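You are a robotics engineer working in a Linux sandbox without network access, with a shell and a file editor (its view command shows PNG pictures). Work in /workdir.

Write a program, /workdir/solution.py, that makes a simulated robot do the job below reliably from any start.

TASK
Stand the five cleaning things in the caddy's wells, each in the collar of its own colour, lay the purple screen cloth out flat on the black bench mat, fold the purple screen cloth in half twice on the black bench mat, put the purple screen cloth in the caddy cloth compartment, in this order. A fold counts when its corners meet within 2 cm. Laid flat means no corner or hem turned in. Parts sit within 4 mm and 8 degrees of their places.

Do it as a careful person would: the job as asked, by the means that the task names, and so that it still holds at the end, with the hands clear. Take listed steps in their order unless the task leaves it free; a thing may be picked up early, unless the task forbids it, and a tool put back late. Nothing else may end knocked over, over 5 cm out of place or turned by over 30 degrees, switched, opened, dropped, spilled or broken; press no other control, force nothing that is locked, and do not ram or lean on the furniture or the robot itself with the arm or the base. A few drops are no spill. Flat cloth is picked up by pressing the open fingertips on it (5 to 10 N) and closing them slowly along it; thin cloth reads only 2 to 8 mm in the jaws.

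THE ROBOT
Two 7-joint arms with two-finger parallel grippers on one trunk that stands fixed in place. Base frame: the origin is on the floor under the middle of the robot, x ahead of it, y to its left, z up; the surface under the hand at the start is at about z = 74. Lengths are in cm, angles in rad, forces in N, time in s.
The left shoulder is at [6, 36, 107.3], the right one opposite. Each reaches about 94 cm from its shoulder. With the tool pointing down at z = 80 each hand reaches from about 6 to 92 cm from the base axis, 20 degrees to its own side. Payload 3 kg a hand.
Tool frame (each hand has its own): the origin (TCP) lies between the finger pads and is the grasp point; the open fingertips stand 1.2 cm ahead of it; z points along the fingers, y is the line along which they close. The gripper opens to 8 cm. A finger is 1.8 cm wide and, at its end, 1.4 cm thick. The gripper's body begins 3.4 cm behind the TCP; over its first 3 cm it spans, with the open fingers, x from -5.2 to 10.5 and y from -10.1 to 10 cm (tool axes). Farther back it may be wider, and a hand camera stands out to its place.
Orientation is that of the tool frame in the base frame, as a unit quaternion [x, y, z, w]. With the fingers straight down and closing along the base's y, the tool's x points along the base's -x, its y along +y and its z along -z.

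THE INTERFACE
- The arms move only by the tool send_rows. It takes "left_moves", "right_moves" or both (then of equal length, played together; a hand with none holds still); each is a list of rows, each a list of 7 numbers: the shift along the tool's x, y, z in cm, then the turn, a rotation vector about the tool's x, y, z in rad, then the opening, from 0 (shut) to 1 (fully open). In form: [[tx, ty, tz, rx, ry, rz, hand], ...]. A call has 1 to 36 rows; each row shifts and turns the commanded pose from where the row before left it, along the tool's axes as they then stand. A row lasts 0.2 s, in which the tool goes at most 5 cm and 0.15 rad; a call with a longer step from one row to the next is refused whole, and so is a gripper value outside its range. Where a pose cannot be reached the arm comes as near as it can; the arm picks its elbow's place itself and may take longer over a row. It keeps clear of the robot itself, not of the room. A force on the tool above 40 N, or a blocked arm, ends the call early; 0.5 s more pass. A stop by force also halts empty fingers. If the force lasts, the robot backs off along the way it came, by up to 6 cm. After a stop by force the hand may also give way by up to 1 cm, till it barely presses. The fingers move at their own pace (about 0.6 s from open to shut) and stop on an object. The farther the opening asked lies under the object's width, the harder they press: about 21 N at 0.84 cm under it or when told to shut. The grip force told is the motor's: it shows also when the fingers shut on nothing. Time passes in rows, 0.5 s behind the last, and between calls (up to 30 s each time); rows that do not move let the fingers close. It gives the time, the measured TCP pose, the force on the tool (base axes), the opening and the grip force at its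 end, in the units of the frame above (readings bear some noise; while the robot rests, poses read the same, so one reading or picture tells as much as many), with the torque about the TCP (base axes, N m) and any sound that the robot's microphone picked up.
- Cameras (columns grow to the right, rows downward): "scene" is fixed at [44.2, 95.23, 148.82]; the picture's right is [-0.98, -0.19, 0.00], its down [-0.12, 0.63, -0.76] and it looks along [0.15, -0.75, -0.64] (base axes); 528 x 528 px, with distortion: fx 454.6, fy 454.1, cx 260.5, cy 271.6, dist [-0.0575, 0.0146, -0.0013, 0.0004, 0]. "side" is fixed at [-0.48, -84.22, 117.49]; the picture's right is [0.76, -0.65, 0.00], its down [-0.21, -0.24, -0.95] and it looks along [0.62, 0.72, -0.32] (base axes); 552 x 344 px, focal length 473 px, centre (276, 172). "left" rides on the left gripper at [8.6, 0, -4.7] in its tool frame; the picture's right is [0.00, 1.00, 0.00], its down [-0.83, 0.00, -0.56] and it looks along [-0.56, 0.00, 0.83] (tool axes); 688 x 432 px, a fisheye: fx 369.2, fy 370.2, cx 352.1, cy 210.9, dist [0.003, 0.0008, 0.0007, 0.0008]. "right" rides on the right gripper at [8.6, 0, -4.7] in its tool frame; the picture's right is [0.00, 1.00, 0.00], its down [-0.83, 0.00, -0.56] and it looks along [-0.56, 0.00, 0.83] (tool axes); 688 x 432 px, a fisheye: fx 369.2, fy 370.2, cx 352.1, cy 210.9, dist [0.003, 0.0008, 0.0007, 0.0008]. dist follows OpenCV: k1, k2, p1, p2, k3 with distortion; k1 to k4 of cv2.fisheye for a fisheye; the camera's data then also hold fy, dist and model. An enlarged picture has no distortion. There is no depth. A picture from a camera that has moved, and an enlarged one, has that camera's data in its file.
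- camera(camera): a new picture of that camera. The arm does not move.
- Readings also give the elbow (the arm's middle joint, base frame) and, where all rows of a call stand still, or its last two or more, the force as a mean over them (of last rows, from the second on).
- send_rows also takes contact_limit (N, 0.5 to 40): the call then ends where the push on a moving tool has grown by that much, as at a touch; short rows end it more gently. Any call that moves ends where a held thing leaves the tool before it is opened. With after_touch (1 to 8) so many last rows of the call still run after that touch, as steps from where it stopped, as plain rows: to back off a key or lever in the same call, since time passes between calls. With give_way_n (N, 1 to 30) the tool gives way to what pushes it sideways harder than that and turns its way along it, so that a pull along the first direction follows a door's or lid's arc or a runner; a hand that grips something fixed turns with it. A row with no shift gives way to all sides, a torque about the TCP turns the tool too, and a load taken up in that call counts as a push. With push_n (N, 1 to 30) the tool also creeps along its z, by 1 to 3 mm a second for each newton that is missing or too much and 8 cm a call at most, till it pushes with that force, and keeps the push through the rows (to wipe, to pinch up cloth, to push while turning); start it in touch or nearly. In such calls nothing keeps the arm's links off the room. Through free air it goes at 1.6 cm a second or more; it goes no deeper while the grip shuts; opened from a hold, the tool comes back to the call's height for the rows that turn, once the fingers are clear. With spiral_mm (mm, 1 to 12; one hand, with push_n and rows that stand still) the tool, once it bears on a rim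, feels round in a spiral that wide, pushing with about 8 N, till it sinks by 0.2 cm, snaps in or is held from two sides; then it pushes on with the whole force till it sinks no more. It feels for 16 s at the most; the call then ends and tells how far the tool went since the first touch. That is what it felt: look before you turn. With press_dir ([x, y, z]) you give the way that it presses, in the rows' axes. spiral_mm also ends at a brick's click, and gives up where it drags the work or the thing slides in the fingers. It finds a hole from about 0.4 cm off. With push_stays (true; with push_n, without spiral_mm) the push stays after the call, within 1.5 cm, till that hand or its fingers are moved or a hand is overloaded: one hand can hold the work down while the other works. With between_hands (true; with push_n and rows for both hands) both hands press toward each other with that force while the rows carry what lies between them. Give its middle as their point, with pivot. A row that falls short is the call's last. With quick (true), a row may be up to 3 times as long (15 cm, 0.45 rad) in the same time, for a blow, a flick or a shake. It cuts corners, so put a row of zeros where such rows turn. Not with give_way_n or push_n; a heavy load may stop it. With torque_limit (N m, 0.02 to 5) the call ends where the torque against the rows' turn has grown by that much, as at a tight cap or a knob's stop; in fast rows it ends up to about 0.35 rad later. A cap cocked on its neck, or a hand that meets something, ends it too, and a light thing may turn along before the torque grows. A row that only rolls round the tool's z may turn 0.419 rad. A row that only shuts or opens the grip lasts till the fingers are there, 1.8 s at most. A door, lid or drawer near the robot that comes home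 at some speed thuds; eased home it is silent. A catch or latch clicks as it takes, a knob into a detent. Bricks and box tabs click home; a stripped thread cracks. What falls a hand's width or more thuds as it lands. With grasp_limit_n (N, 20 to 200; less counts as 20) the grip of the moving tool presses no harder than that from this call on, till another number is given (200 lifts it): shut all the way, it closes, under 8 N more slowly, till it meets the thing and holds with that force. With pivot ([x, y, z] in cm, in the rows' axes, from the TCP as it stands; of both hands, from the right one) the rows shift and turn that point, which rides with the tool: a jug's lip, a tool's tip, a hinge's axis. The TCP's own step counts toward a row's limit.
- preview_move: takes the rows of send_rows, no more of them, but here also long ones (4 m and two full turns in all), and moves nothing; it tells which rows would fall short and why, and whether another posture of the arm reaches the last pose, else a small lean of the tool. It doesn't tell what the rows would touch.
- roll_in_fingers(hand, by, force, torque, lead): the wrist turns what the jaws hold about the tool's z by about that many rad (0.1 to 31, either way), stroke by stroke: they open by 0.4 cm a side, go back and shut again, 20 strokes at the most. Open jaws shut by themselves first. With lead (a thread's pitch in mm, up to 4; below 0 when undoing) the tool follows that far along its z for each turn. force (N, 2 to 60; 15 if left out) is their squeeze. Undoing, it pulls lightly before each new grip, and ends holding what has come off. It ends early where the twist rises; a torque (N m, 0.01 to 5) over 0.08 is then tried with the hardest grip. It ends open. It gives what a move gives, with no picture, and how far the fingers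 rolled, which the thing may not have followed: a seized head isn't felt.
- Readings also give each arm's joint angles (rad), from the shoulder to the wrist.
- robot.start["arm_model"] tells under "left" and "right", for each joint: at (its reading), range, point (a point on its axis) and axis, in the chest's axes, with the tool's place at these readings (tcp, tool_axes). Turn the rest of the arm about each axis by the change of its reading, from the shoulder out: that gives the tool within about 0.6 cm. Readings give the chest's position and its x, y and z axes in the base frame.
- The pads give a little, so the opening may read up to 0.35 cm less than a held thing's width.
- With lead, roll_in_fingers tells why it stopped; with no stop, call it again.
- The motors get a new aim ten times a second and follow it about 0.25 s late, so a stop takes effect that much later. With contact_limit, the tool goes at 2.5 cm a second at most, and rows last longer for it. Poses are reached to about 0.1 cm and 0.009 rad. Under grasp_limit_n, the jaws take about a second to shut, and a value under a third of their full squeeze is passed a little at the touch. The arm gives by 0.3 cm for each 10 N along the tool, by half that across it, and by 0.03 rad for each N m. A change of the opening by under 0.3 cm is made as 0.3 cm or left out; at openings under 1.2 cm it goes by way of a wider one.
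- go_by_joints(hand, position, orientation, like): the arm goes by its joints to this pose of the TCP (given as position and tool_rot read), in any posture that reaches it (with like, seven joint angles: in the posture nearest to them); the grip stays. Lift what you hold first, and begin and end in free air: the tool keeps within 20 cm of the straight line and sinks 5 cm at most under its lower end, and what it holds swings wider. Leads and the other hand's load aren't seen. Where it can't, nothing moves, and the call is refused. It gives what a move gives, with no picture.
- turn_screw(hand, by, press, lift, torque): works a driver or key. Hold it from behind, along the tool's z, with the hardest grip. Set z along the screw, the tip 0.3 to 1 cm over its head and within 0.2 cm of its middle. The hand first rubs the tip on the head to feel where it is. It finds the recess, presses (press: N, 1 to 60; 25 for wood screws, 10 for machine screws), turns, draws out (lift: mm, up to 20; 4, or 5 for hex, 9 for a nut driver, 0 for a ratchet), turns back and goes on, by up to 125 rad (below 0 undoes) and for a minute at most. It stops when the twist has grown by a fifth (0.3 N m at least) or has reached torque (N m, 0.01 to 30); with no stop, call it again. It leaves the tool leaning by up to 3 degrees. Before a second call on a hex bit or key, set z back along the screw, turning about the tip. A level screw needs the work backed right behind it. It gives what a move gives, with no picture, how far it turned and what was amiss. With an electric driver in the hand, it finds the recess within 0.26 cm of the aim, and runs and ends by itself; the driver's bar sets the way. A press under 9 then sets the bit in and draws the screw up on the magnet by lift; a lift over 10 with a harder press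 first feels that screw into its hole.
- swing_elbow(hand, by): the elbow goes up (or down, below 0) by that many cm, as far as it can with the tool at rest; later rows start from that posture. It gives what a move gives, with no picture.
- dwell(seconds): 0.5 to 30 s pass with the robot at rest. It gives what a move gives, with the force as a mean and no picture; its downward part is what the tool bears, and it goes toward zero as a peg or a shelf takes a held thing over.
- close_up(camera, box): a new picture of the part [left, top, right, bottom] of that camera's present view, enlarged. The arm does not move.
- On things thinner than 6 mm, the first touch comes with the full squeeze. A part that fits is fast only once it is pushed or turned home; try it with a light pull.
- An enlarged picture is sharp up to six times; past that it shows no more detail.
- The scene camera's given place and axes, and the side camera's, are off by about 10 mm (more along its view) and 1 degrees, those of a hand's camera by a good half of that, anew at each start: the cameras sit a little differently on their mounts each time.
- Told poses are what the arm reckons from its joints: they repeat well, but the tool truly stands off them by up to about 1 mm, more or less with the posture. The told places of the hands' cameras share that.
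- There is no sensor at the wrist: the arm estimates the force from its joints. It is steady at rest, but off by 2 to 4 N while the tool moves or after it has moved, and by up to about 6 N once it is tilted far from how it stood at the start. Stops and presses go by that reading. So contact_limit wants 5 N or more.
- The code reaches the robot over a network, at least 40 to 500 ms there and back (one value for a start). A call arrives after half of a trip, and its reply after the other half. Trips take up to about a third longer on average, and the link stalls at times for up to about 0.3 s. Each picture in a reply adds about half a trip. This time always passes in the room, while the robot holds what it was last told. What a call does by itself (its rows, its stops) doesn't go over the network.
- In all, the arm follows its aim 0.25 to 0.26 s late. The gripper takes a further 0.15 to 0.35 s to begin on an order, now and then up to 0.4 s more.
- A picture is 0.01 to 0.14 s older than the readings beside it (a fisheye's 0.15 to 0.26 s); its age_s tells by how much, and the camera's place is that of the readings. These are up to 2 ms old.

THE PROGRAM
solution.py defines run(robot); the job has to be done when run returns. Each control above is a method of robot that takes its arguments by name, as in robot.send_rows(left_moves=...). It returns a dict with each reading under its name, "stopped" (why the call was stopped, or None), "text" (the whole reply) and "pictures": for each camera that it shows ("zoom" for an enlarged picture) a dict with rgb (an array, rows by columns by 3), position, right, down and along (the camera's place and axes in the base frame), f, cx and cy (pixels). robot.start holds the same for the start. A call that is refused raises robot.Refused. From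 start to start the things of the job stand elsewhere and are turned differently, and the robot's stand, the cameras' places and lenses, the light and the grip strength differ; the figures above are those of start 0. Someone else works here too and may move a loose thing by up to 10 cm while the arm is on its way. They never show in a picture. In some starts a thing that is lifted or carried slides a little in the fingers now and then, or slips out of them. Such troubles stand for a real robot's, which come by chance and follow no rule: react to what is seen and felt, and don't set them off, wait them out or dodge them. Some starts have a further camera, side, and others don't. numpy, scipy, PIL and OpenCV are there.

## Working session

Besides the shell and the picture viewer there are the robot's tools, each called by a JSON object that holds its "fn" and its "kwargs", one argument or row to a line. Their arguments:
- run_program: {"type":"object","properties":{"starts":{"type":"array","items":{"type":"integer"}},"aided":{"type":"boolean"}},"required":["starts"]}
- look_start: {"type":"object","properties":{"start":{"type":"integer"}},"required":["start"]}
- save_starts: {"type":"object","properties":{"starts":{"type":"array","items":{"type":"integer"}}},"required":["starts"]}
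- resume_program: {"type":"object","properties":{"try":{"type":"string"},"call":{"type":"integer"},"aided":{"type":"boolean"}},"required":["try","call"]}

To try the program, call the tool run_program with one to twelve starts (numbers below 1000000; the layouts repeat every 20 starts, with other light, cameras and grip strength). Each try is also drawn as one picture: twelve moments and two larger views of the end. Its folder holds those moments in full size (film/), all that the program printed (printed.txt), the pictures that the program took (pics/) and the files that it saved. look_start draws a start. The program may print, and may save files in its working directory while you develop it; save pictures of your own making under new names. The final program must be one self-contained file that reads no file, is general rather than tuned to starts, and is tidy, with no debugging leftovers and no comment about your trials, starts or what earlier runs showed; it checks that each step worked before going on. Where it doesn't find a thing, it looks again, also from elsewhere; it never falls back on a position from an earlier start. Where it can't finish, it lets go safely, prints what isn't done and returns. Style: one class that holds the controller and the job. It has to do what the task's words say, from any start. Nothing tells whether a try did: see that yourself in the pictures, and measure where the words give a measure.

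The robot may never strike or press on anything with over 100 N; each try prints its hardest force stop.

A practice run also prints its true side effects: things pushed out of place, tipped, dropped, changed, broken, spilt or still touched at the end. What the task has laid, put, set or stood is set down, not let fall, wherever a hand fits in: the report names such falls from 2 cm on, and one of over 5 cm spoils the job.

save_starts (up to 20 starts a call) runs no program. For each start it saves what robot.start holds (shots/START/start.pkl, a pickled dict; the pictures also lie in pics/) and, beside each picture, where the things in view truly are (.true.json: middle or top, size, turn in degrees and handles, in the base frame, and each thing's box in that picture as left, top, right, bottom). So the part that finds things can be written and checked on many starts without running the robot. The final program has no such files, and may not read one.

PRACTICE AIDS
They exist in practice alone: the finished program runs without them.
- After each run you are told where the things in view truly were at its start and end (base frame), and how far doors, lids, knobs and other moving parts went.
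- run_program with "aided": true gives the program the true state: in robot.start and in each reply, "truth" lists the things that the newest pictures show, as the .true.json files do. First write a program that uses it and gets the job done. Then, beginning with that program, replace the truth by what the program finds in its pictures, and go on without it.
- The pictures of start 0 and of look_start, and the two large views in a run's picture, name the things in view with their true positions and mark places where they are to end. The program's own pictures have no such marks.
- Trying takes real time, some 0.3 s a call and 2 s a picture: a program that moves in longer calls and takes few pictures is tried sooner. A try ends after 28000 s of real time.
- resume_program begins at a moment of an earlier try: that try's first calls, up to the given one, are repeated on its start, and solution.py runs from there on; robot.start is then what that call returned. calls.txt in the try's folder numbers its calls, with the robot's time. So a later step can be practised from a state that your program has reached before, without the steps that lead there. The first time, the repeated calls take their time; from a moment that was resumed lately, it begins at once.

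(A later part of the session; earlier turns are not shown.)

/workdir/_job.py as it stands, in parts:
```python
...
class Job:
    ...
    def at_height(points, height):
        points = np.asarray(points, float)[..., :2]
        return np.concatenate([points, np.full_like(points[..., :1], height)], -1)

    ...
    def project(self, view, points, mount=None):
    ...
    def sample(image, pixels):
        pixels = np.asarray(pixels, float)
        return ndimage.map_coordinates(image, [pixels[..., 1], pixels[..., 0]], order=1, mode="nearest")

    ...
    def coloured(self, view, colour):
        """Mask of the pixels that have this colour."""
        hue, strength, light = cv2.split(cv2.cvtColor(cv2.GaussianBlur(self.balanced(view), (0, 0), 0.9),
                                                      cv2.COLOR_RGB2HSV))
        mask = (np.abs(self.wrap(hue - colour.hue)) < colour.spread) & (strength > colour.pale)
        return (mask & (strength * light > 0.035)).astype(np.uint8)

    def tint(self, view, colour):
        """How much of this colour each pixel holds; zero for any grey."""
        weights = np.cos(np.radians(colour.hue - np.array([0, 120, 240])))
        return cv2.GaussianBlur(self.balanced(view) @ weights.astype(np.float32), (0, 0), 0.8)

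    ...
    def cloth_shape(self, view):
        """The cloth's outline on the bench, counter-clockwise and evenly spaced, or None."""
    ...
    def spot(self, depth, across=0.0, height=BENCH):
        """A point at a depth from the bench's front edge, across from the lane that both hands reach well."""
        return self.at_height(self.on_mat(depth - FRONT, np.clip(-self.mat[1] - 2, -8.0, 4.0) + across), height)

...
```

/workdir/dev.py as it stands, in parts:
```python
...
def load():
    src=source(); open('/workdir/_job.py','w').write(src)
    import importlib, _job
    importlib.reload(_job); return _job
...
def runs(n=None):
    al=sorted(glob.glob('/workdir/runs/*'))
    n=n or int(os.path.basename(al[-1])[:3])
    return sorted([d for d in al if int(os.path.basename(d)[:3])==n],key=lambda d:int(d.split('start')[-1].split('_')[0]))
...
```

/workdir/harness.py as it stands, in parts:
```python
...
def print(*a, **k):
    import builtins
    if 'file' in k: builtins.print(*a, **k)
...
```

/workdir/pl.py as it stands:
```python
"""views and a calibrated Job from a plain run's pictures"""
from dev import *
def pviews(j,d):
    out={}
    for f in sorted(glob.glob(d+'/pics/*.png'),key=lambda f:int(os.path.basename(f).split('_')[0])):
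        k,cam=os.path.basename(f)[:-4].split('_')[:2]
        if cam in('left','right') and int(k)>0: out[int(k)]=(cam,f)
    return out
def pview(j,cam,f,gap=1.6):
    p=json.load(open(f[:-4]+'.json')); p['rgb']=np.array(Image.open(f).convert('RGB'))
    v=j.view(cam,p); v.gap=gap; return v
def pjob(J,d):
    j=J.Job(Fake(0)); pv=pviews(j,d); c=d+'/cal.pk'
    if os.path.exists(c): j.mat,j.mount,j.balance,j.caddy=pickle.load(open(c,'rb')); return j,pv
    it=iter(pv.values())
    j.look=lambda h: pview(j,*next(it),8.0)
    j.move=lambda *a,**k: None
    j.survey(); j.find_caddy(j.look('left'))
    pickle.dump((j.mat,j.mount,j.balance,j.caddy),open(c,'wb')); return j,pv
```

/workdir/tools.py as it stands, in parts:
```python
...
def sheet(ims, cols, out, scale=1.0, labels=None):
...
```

View /workdir/v/a.png

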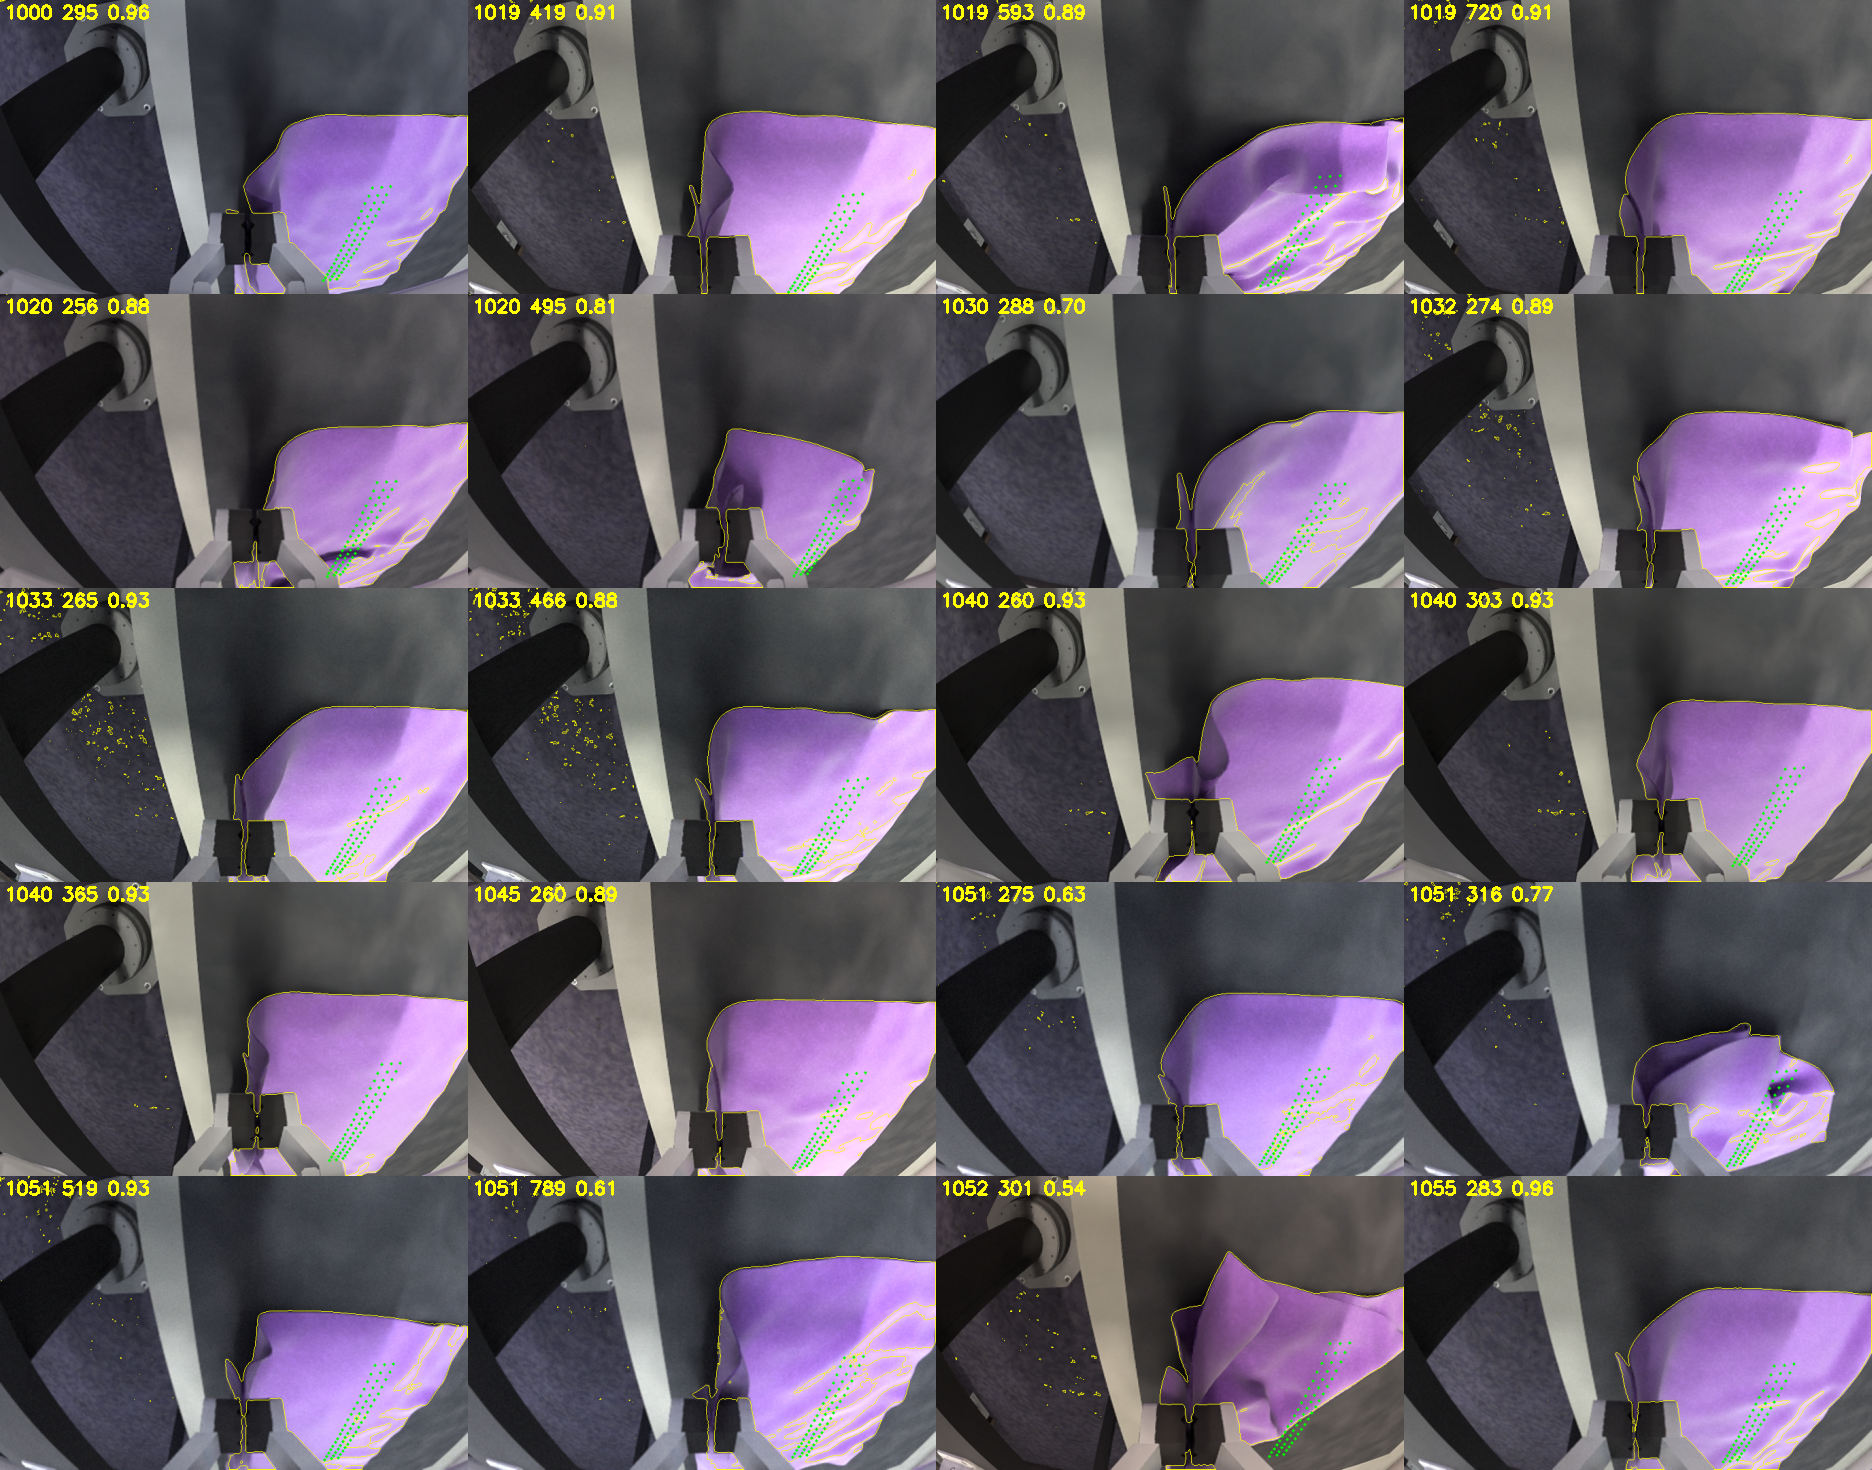

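```bash
cd /workdir && cat > hb2.py <<'E'
from pl import *
from types import SimpleNamespace as NS
J=load()
for n in map(int,sys.argv[1:]):
  for d in runs(n):
    st=d.split('start')[-1]
    j,pv=pjob(J,d); keys=list(pv)
    for k,(cam,f) in pv.items():
        if k<170 or cam!='left': continue
        p=json.load(open(f[:-4]+'.json'))
        if not (85<p['position'][2]<88.5 and p['position'][0]<j.spot(9)[0] and p['along'][1]<-0.3): continue
        v=pview(j,cam,f,0.2)
        band=[j.spot(a,b) for a in (17,18,19) for b in range(-9,10)]
        u=j.project(v,band); t=j.tint(v,J.PURPLE); tb=j.sample(t,u)
        mat=j.sample(t,j.project(v,[j.spot(a,b) for a in (8,12,16,20,24) for b in range(20,24)]))
        far=j.sample(t,j.project(v,[j.spot(a,b) for a in (40,42) for b in range(-15,0)]))
        print(st,k,'old %.2f'%np.mean(j.sample(j.coloured(v,J.PURPLE),u)),'tint %.2f'%np.mean(tb>0.06),'min %.2f'%tb.min(),'mat %.3f %.3f'%(np.median(mat),np.median(far)),end=' | ')
E
python3 hb2.py 64 68 70; echo; cat exp4.py; python3 seq.py 56 | cut -c1-600
```

```text
1000 295 old 0.96 tint 0.98 min -0.01 mat 0.000 -0.002 | 1001 317 old 1.00 tint 1.00 min 0.17 mat 0.000 -0.001 | 1003 267 old 1.00 tint 1.00 min 0.15 mat -0.001 -0.002 | 1005 284 old 0.98 tint 1.00 min 0.18 mat 0.002 -0.001 | 1006 364 old 1.00 tint 1.00 min 0.15 mat -0.001 -0.004 | 1008 266 old 1.00 tint 1.00 min 0.14 mat -0.002 -0.003 | 1011 258 old 1.00 tint 1.00 min 0.17 mat 0.003 -0.001 | 1011 397 old 1.00 tint 1.00 min 0.17 mat 0.001 -0.001 | 1015 276 old 1.00 tint 1.00 min 0.14 mat 0.000 -0.001 | 1015 443 old 1.00 tint 1.00 min 0.14 mat 0.002 0.000 | 1016 254 old 1.00 tint 1.00 min 0.14 mat 0.001 -0.002 | 1016 433 old 1.00 tint 1.00 min 0.13 mat 0.002 -0.003 | 1016 476 old 0.98 tint 1.00 min 0.13 mat 0.002 -0.004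 | 1017 291 old 1.00 tint 1.00 min 0.17 mat 0.000 -0.004 | 1017 334 old 1.00 tint 1.00 min 0.16 mat 0.000 -0.004 | 1018 256 old 1.00 tint 1.00 min 0.14 mat 0.001 -0.002 | 1019 287 old 1.00 tint 1.00 min 0.16 mat 0.002 -0.000 | 1019 419 old 0.91 tint 1.00 min 0.13 mat 0.005 -0.001 | 1019 593 old 0.89 tint 1.00 min 0.12 mat 0.004 -0.001 | 1019 720 old 0.91 tint 1.00 min 0.11 mat 0.004 -0.001 | 1020 256 old 0.88 tint 0.95 min -0.01 mat -0.004 -0.005 | 1020 495 old 0.81 tint 0.86 min -0.01 mat -0.004 -0.006 | 1021 253 old 1.00 tint 1.00 min 0.14 mat -0.003 -0.002 | 1021 295 old 1.00 tint 1.00 min 0.15 mat -0.001 -0.004 | 1022 256 old 1.00 tint 1.00 min 0.16 mat -0.001 -0.002 | 1024 300 old 1.00 tint 1.00 min 0.16 mat 0.003 0.001 | 1024 341 old 0.98 tint 1.00 min 0.17 mat 0.004 0.001 | 1027 267 old 0.98 tint 0.98 min 0.05 mat -0.001 -0.002 | 1029 257 old 1.00 tint 1.00 min 0.16 mat -0.002 -0.003 | 1030 288 old 0.70 tint 0.98 min 0.02 mat -0.000 -0.004 | 1032 274 old 0.89 tint 1.00 min 0.14 mat 0.002 -0.000 | 1033 265 old 0.93 tint 1.00 min 0.17 mat 0.001 -0.002 | 1033 466 old 0.88 tint 1.00 min 0.15 mat -0.000 -0.003 | 1034 252 old 1.00 tint 1.00 min 0.15 mat 0.001 -0.002 | 1034 290 old 1.00 tint 1.00 min 0.16 mat -0.001 -0.002 | 1034 329 old 1.00 tint 1.00 min 0.15 mat -0.000 -0.002 | 1034 386 old 1.00 tint 1.00 min 0.16 mat -0.000 -0.002 | 1036 272 old 0.98 tint 0.98 min 0.01 mat 0.001 -0.003 | 1039 259 old 1.00 tint 1.00 min 0.15 mat -0.000 -0.002 | 1039 301 old 1.00 tint 1.00 min 0.17 mat -0.001 -0.002 | 1040 260 old 0.93 tint 0.98 min -0.01 mat -0.003 -0.002 | 1040 303 old 0.93 tint 0.95 min -0.01 mat -0.003 -0.002 | 1040 365 old 0.93 tint 0.95 min -0.01 mat -0.003 -0.002 | 1042 293 old 1.00 tint 1.00 min 0.17 mat 0.001 -0.001 | 1042 467 old 1.00 tint 1.00 min 0.07 mat 0.000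 -0.001 | 1042 511 old 1.00 tint 1.00 min 0.18 mat 0.001 -0.001 | 1043 267 old 0.98 tint 0.98 min 0.02 mat 0.002 -0.000 | 1045 260 old 0.89 tint 1.00 min 0.16 mat 0.001 -0.001 | 1046 271 old 1.00 tint 1.00 min 0.14 mat 0.000 -0.003 | 1048 257 old 1.00 tint 1.00 min 0.14 mat -0.004 -0.004 | 1049 336 old 1.00 tint 1.00 min 0.19 mat 0.000 -0.000 | 1051 275 old 0.63 tint 1.00 min 0.13 mat 0.002 -0.003 | 1051 316 old 0.77 tint 1.00 min 0.11 mat 0.003 -0.003 | 1051 519 old 0.93 tint 1.00 min 0.14 mat 0.001 -0.003 | 1051 789 old 0.61 tint 1.00 min 0.07 mat 0.001 -0.004 | 1052 301 old 0.54 tint 0.56 min -0.00 mat 0.000 -0.002 | 1052 375 old 0.98 tint 0.98 min 0.04 mat 0.001 -0.001 | 1055 283 old 0.96 tint 1.00 min 0.15 mat -0.001 -0.005 | 1055 546 old 1.00 tint 1.00 min 0.18 mat -0.001 -0.004 | 1057 267 old 1.00 tint 1.00 min 0.20 mat 0.002 -0.002 | 1057 310 old 1.00 tint 1.00 min 0.18 mat 0.000 -0.001 | 1058 251 old 1.00 tint 1.00 min 0.20 mat 0.004 0.001 | 1058 309 old 1.00 tint 1.00 min 0.15 mat 0.003 0.000 | 
DROPS = {0: ('green', 'left', 0.62), 1: ('red', 'left', 0.62), 2: ('blue', 'right', 0.2), 3: ('blue', 'left', 0.25),
         4: ('orange', 'right', 0.25), 5: ('yellow', 'left', 0.62), 6: ('red', 'left', 0.3), 7: ('green', 'left', 0.25),
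         8: ('blue', 'left', 0.8), 9: ('orange', 'left', 0.62), 10: ('yellow', 'right', 0.25), 11: ('red', 'left', 0.85)}
STARTS = [64, 84, 104, 69, 89, 109, 74, 94, 114, 60, 78, 67]
def run(robot):
    j = Dev(robot); n = startno(); j.cap = 1150
    what, hand, frac = DROPS[STARTS.index(n)]; armed = [True, False]
    def carry(h, held, route, stance):
        armed[1] = armed[0] and what in held.name and h == hand
        return Dev.carry(j, h, held, route, stance)
    def send(rows, **o):
        import inspect
        f = inspect.stack()[1]
        if armed[1] and f.function == 'move' and f.frame.f_locals['step'] == 2.5:
            armed[:] = [False, False]; r = rows[hand]; k = max(1, int(len(r) * frac) - 2)
            r = r[:k] + [[*x[:6], (j.width(hand) + 1.2) / 8] for x in r[k:k + 3]]
            Dev.send(j, {hand: r}); j.call('dwell', seconds=1.5); Job.look(j, 'scene')
            j.log('DROPPED', what, 'from', j.position(hand), 'now', j.pose_truth(what), (j.truth(what) or {}).get('turn'))
            j.state['stopped'] = 'dropped'
            return 'dropped'
        return Dev.send(j, rows, **o)
    j.carry, j.send = carry, send
    def hang():
        Job.look(j, 'scene'); t = j.truth('purple')
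        return t and np.round(np.sort(j.position('right')[2] - np.array(t['own_corners'])[:, 2]), 1).tolist()
    def shake(hands, way, cycles):
        steps = [-0.5] + [1, -1] * cycles + [0.5, 0]
        j.send({h: [[*(s * np.array(way) @ j.orientation(h)).tolist(), 0, 0, 0, 0] for s in steps] for h in hands}, quick=True)
        Job.pause(j)
    def pause():
        import inspect
        where = inspect.stack()[1].function
        Job.pause(j)
        if where == 'toss': return
        hands = [h for h in HANDS if j.has_cloth(h)]; out = [hang()]
        ways = [(0, 0, 9.0), (9.0, 0, 0)]
        if n % 3 == 0: ways = ways[::-1]
        for way in ways:
            shake(hands, way, 4); out += ['V' if way[2] else 'H', hang()]
        j.log('HANG', where, *out)
    j.pause = pause
    try:
        j.survey(); j.find_things()
        try: j.stock_caddy()
        except Unfinished as e: j.log(tb())
        j.cloth_place = j.heap[:, :2].mean(0) if len(j.heap) else None
        j.cap = min(j.cap, j.state['time'] + 620)
        j.do_cloth(); j.log('DONE')
    except Exception as e:
        j.log(tb())
    j.log('END')
start60 STOP40 STOP40 STOP40 | 331:B0(0.19) toss 4/0.1 39/0.3 hold_across s38.5 29/0.2 hold_along s28.5 | 414:B0(0.77) draw_back lay | 425:B1(1.0) fold_once | 441:B2(0.52)d0.3 LOST fold_again | 469:B3(0.26)d1.6 | 475:B3(0.26)d1.6 stow | 488:B3(0.24)d1.7 DONE1030 END1030
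start64 | 217:B0(0.18) toss 5/0.1 35/0.2 hold_across s37.2 26/0.0 hold_along s27.5 | 300:B0(0.73) draw_back lay | 311:B1(0.99) smooth | 318:B1(0.99) fold_once | 334:B2(0.5)d0.7 fold_again | 363:B3(0.26)d1.0 | 370:B3(0.26)d1.0 stow | 382:B3(0.26)d0.9 DONE824 END824
start67 | 291:B0(0.19) toss 5/0.3 39/0.2 hold_across s39.2 29/0.1 hold_along s28.5 | 374:B0(0.78) draw_back lay | 385:B1(1.0) fold_once | 401:B2(0.52)d0.5 fold_again | 428:B3(0.25)d6.3 | 436:B3(0.25)d6.3 stow | 448:B0(0.26) DONE953 END953
start69 | 255:B0(0.16) toss 3/0.2 38/0.1 hold_across s39.6 30/0.2 hold_along s28.3 | 335:B0(0.76) draw_back lay | 347:B1(1.0) fold_once | 364:B2(0.51)d0.6 fold_again | 410:B0(0.26) toss 8/7.8 29/11.7 hold_across s24.4 !by_opposite_corners | 463:B0(0.24) END1154
start74 | 211:B0(0.18) toss 10/0.1 pf 30/7.8 hold_across s40.0 27/0.1 hold_along s28.5 | 304:B0(0.73) draw_back lay | 315:B1(1.0) fold_once | 331:B2(0.5)d0.6 !would_have_met | 373:B0(0.44) toss 10/0.4 39/1.8 hold_across s39.9 31/0.3 hold_along s28.5 | 460:B0(0.77) END1014
start78 | 191:B0(0.2) toss 12/0.9 30/5.2 hold_across s28.7 !by_opposite_corners | 240:B0(0.35) toss 9/4.9 30/0.0 hold_across s25.4 !by_opposite_corners | 293:B0(0.29) toss 5/0.2 35/0.3 pf pf hold_across s36.1 23/0.3 hold_along s25.4 | 392:B0(0.66) draw_back lay | 403:B0(0.79) toss 4/4.3 34/0.3 END996
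start84 | 185:B0(0.18) toss 7/0.6 LOST 37/0.3 hold_across s39.2 29/0.1 hold_along s28.4 | 266:B0(0.6) draw_back lay | 278:B0(0.86) take_hem s28.4 | 313:B0(0.77) draw_back lay | 325:B1(1.0) fold_once | 341:B2(0.51)d0.2 fold_again | 368:B3(0.26)d1.0 | 374:B3(0.26)d1.0 stow | 387:B3(0.26)d1.1 DONE819 END819
start89 | 186:B0(0.16) toss 8/4.3 31/0.2 hold_across s31.0 !by_opposite_corners | 233:B0(0.27) toss 11/1.9 27/0.3 !not_lie_free | 269:B0(0.3) toss 9/0.5 39/0.2 pf hold_across s35.5 24/0.2 pf hold_along s23.3 !not_hang_open | 368:B0(0.24) toss 8/1.8 26/0.3 !not_lie_free | 404:B0(0.26) toss 13/0.4 END975
start94 | 222:B0(0.18) toss 10/0.1 pf 36/0.2 pf hold_across s35.5 30/0.2 hold_along s28.4 | 324:B0(0.74) draw_back lay | 335:B1(0.99) fold_once | 351:B2(0.5)d0.6 LOST fold_again | 380:B3(0.27)d1.3 | 388:B3(0.27)d1.3 stow | 400:B3(0.27)d1.6 DONE896 END896
start104 | 190:B0(0.18) toss 7/0.4 pf 37/0.3 hold_across s38.0 27/0.1 hold_along s28.2 | 280:B0(0.59) draw_back lay | 296:B0(0.84) draw_back | 310:B0(0.84) draw_back | 324:B0(0.84) toss 8/0.2 38/0.5 hold_across s39.4 29/0.0 hold_along s28.4 | 411:B0(0.78) draw_back lay | 422:B1(1.0) fold_once END1025
start109 | 199:B0(0.16) toss 11/7.5 23/0.3 !not_lie_free | 237:B0(0.24) toss 9/0.6 40/0.2 hold_across s39.6 30/0.1 hold_along s28.6 | 322:B0(0.76) draw_back lay | 335:B1(1.0) fold_once | 351:B2(0.51)d0.3 STOP40 STOP40 STOP40 pf !not_be_pinched | 377:B0(0.48) toss 7/0.1 38/1.6 hold_across s35.2 26/0.1 END1020
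start114 | 185:B0(0.18) toss 8/0.2 pf pf 36/0.2 hold_across s39.1 29/0.2 hold_along s28.5 !not_hang_open | 288:B0(0.44) toss 16/4.3 32/0.4 hold_across s30.0 !by_opposite_corners | 339:B0(0.32) toss 13/4.0 28/0.4 hold_across s26.4 !by_opposite_corners | 394:B0(0.25) toss 10/0.5 30/10.3 pf hold_across s29.7 !by_opposite_corners END941
```

```bash
cd /workdir && cat > gz.py <<'E'
from pl import *
from tools import sheet
from types import SimpleNamespace as NS
from scipy.spatial.distance import cdist
from multiprocessing import Pool
J=load()
def job(d):
    st=d.split('start')[-1]; out=[]; N=0
    j,pv=pjob(J,d); col=j.coloured
    def glare(view,c):
        m=col(view,c)
        return m | (col(view,NS(hue=c.hue,spread=c.spread+8,pale=0.08)) & (j.tint(view,c)>0.09))
    for k,(cam,f) in pv.items():
        if k<170: continue
        v=pview(j,cam,f); j.coloured=col; a=j.cloth_shape(v); j.coloured=glare; b=j.cloth_shape(v)
        if not a or not b: continue
        N+=1; h=cdist(a.points,b.points); e=max(h.min(0).max(),h.min(1).max())
        if e>0.7:
            im=v.rgb.copy()
            for sh,c in ((a,(255,255,0)),(b,(0,255,0))):
                u=j.project(v,j.at_height(sh.points,74.1)); cv2.polylines(im,[u.round().astype(np.int32)],True,c,1)
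            out.append((e,f'{st} {k} z{v.origin[2]-74:.0f} {e:.1f}',im))
    return N,out
with Pool(8) as p: R=p.map(job,[d for n in map(int,sys.argv[1:]) for d in runs(n)])
o=[x for _,r in R for x in r]; print(sum(n for n,_ in R),len(o)); print([x[1] for x in o])
o=[x for x in o if int(x[1].split()[2][1:])>13.5][:20]
if o: sheet([x[2] for x in o],4,'v/a.png',0.68,[x[1] for x in o])
E
nproc; time python3 gz.py 68 70
```

```text
2
745 171
['1020 212 z20 2.4', '1020 256 z13 3.5', '1020 311 z7 2.9', '1020 313 z7 23.0', '1020 315 z7 3.8', '1020 375 z20 5.9', '1020 387 z39 2.4', '1020 426 z20 0.8', '1020 467 z20 9.1', '1020 476 z20 3.3', '1020 495 z13 1.0', '1020 547 z7 5.1', '1020 549 z7 4.9', '1020 551 z7 3.6', '1021 253 z13 1.5', '1021 274 z20 1.0', '1021 336 z7 3.9', '1021 338 z7 4.4', '1021 340 z7 1.1', '1022 300 z7 3.5', '1022 302 z7 2.4', '1022 304 z7 2.0', '1024 300 z13 1.7', '1024 321 z20 1.0', '1024 341 z13 1.2', '1024 381 z7 25.4', '1024 383 z7 3.7', '1024 385 z7 3.5', '1024 387 z7 2.2', '1024 393 z7 23.6', '1024 396 z7 21.9', '1024 398 z7 21.6', '1024 400 z7 21.7', '1024 406 z7 3.6', '1027 310 z7 0.8', '1027 312 z7 1.6', '1027 314 z7 0.9', '1029 257 z13 0.8', '1029 304 z7 0.8', '1030 240 z20 1.7', '1030 288 z13 12.3', '1030 329 z7 6.7', '1030 331 z7 6.7', '1032 274 z13 1.1', '1032 323 z7 3.5', '1032 325 z7 3.9', '1033 230 z39 9.6', '1033 265 z13 5.6', '1033 308 z7 7.2', '1033 310 z7 5.8', '1033 312 z7 5.9', '1033 388 z39 8.9', '1033 409 z39 8.6', '1033 466 z13 12.7', '1033 508 z7 7.1', '1033 510 z7 3.6', '1033 512 z7 5.4', '1034 205 z20 1.2', '1034 271 z20 2.1', '1034 278 z20 1.5', '1034 290 z13 2.4', '1034 329 z13 2.0', '1034 365 z20 2.5', '1034 386 z13 0.8', '1034 426 z7 24.6', '1034 428 z7 3.6', '1036 228 z20 0.7', '1036 272 z13 1.1', '1036 315 z7 3.7', '1036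 317 z7 3.1', '1036 319 z7 2.6', '1039 213 z20 0.7', '1039 259 z13 4.7', '1039 282 z19 3.6', '1039 343 z7 25.2', '1039 345 z7 6.2', '1040 215 z20 1.5', '1040 260 z13 1.6', '1040 282 z20 6.3', '1040 343 z20 1.0', '1040 365 z13 1.0', '1040 409 z7 6.2', '1040 411 z7 3.4', '1040 413 z7 4.6', '1040 415 z7 3.9', '1040 421 z7 5.2', '1040 423 z7 5.1', '1042 293 z13 2.7', '1042 336 z7 3.3', '1042 338 z7 3.6', '1042 340 z7 3.4', '1042 511 z13 1.8', '1042 550 z7 25.3', '1042 552 z7 23.8', '1042 554 z7 5.2', '1042 556 z7 5.3', '1043 310 z7 1.6', '1043 312 z7 2.3', '1043 314 z7 2.4', '1043 316 z7 2.5', '1045 225 z39 9.7', '1045 260 z13 11.2', '1045 303 z7 2.4', '1045 305 z7 3.5', '1045 307 z7 2.2', '1045 354 z17 3.1', '1046 226 z20 0.8', '1046 271 z13 3.4', '1046 315 z7 23.7', '1046 317 z7 2.8', '1048 301 z7 0.7', '1048 303 z7 1.2', '1048 305 z7 1.2', '1049 173 z13 1.0', '1049 336 z13 0.9', '1049 378 z7 25.3', '1049 380 z7 22.9', '1049 382 z7 3.2', '1049 385 z7 3.3', '1051 233 z20 1.2', '1051 242 z20 1.2', '1051 275 z13 18.0', '1051 316 z13 9.8', '1051 363 z20 1.2', '1051 374 z39 4.2', '1051 396 z39 1.2', '1051 436 z20 0.9', '1051 456 z20 3.3', '1051 488 z39 4.4', '1051 519 z13 5.2', '1051 571 z7 6.6', '1051 573 z7 4.8', '1051 575 z7 4.6', '1051 577 z7 4.2', '1051 584 z7 4.1', '1051 586 z7 4.2', '1051 604 z20 1.4', '1051 747 z20 0.7', '1051 779 z20 1.1', '1051 789 z13 2.1', '1051 799 z20 1.2', '1051 854 z20 1.0', '1052 246 z37 7.7', '1052 418 z7 2.3', '1052 420 z7 3.3', '1052 422 z7 3.3', '1055 283 z13 4.1', '1055 326 z7 3.6', '1055 328 z7 3.4', '1055 330 z7 2.5', '1055 355 z17 2.6', '1055 474 z39 5.5', '1055 546 z13 0.9', '1055 587 z7 3.5', '1055 589 z7 3.1', '1055 591 z7 3.1', '1055 615 z17 0.8', '1057 170 z18 4.6', '1057 267 z13 3.4', '1057 290 z20 1.4', '1057 310 z13 5.2', '1057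 359 z7 22.4', '1057 361 z7 4.7', '1057 363 z7 2.7', '1057 365 z7 2.6', '1057 372 z7 2.6', '1058 205 z20 4.7', '1058 251 z13 1.5', '1058 309 z13 1.1', '1058 350 z7 26.3', '1058 352 z7 2.6']
real	0m53.150s
user	1m27.947s
sys	0m11.793s
```

View /workdir/v/a.png

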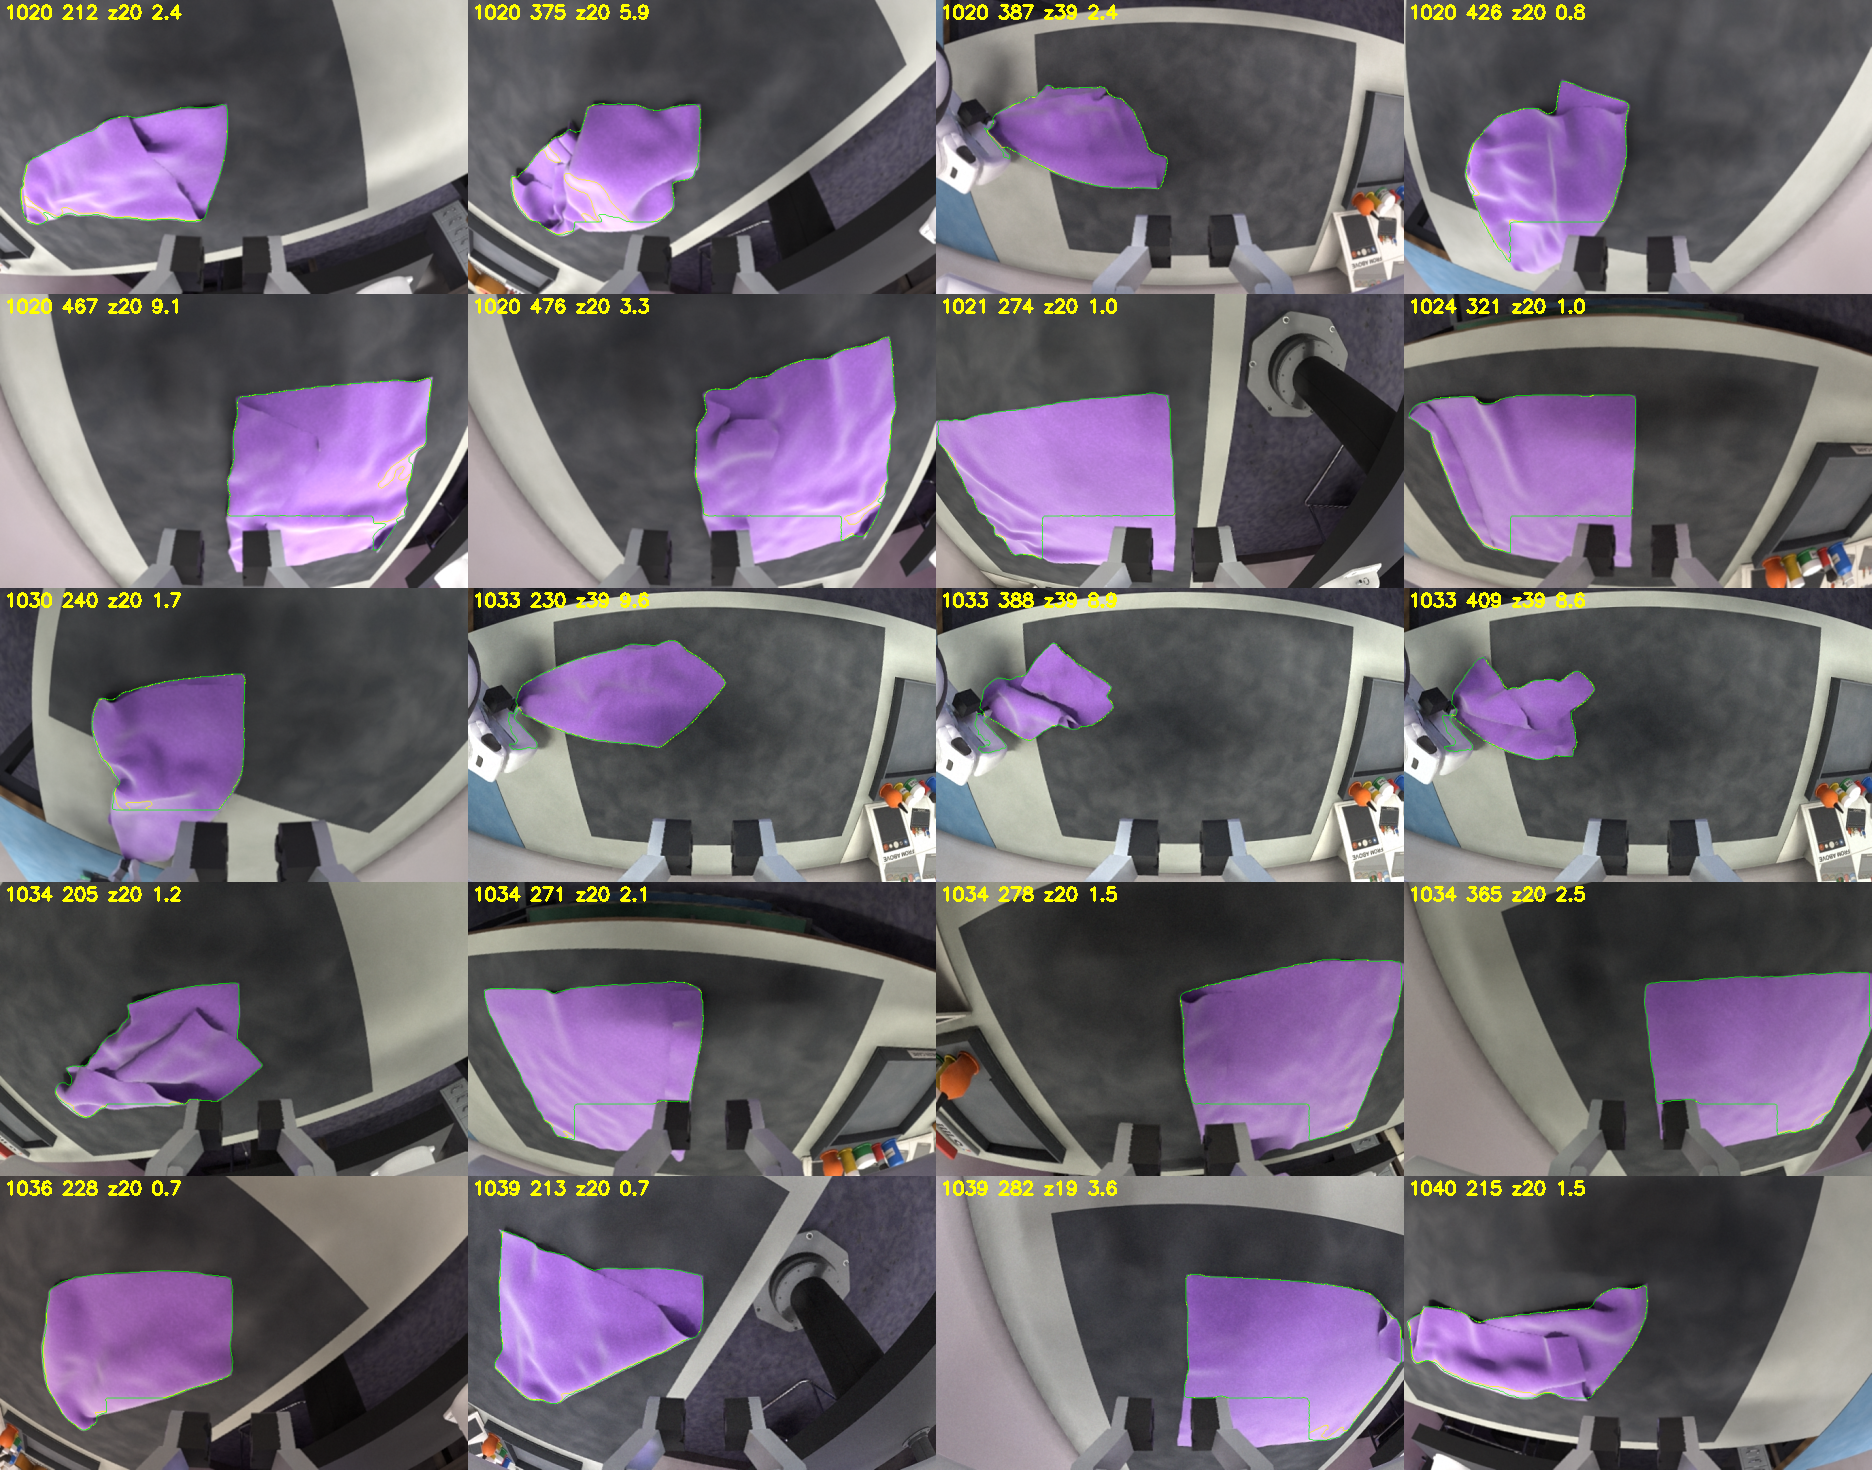

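```bash
cd /workdir && python3 rec.py 70 1051 595 900
```

```text
(no output)
```

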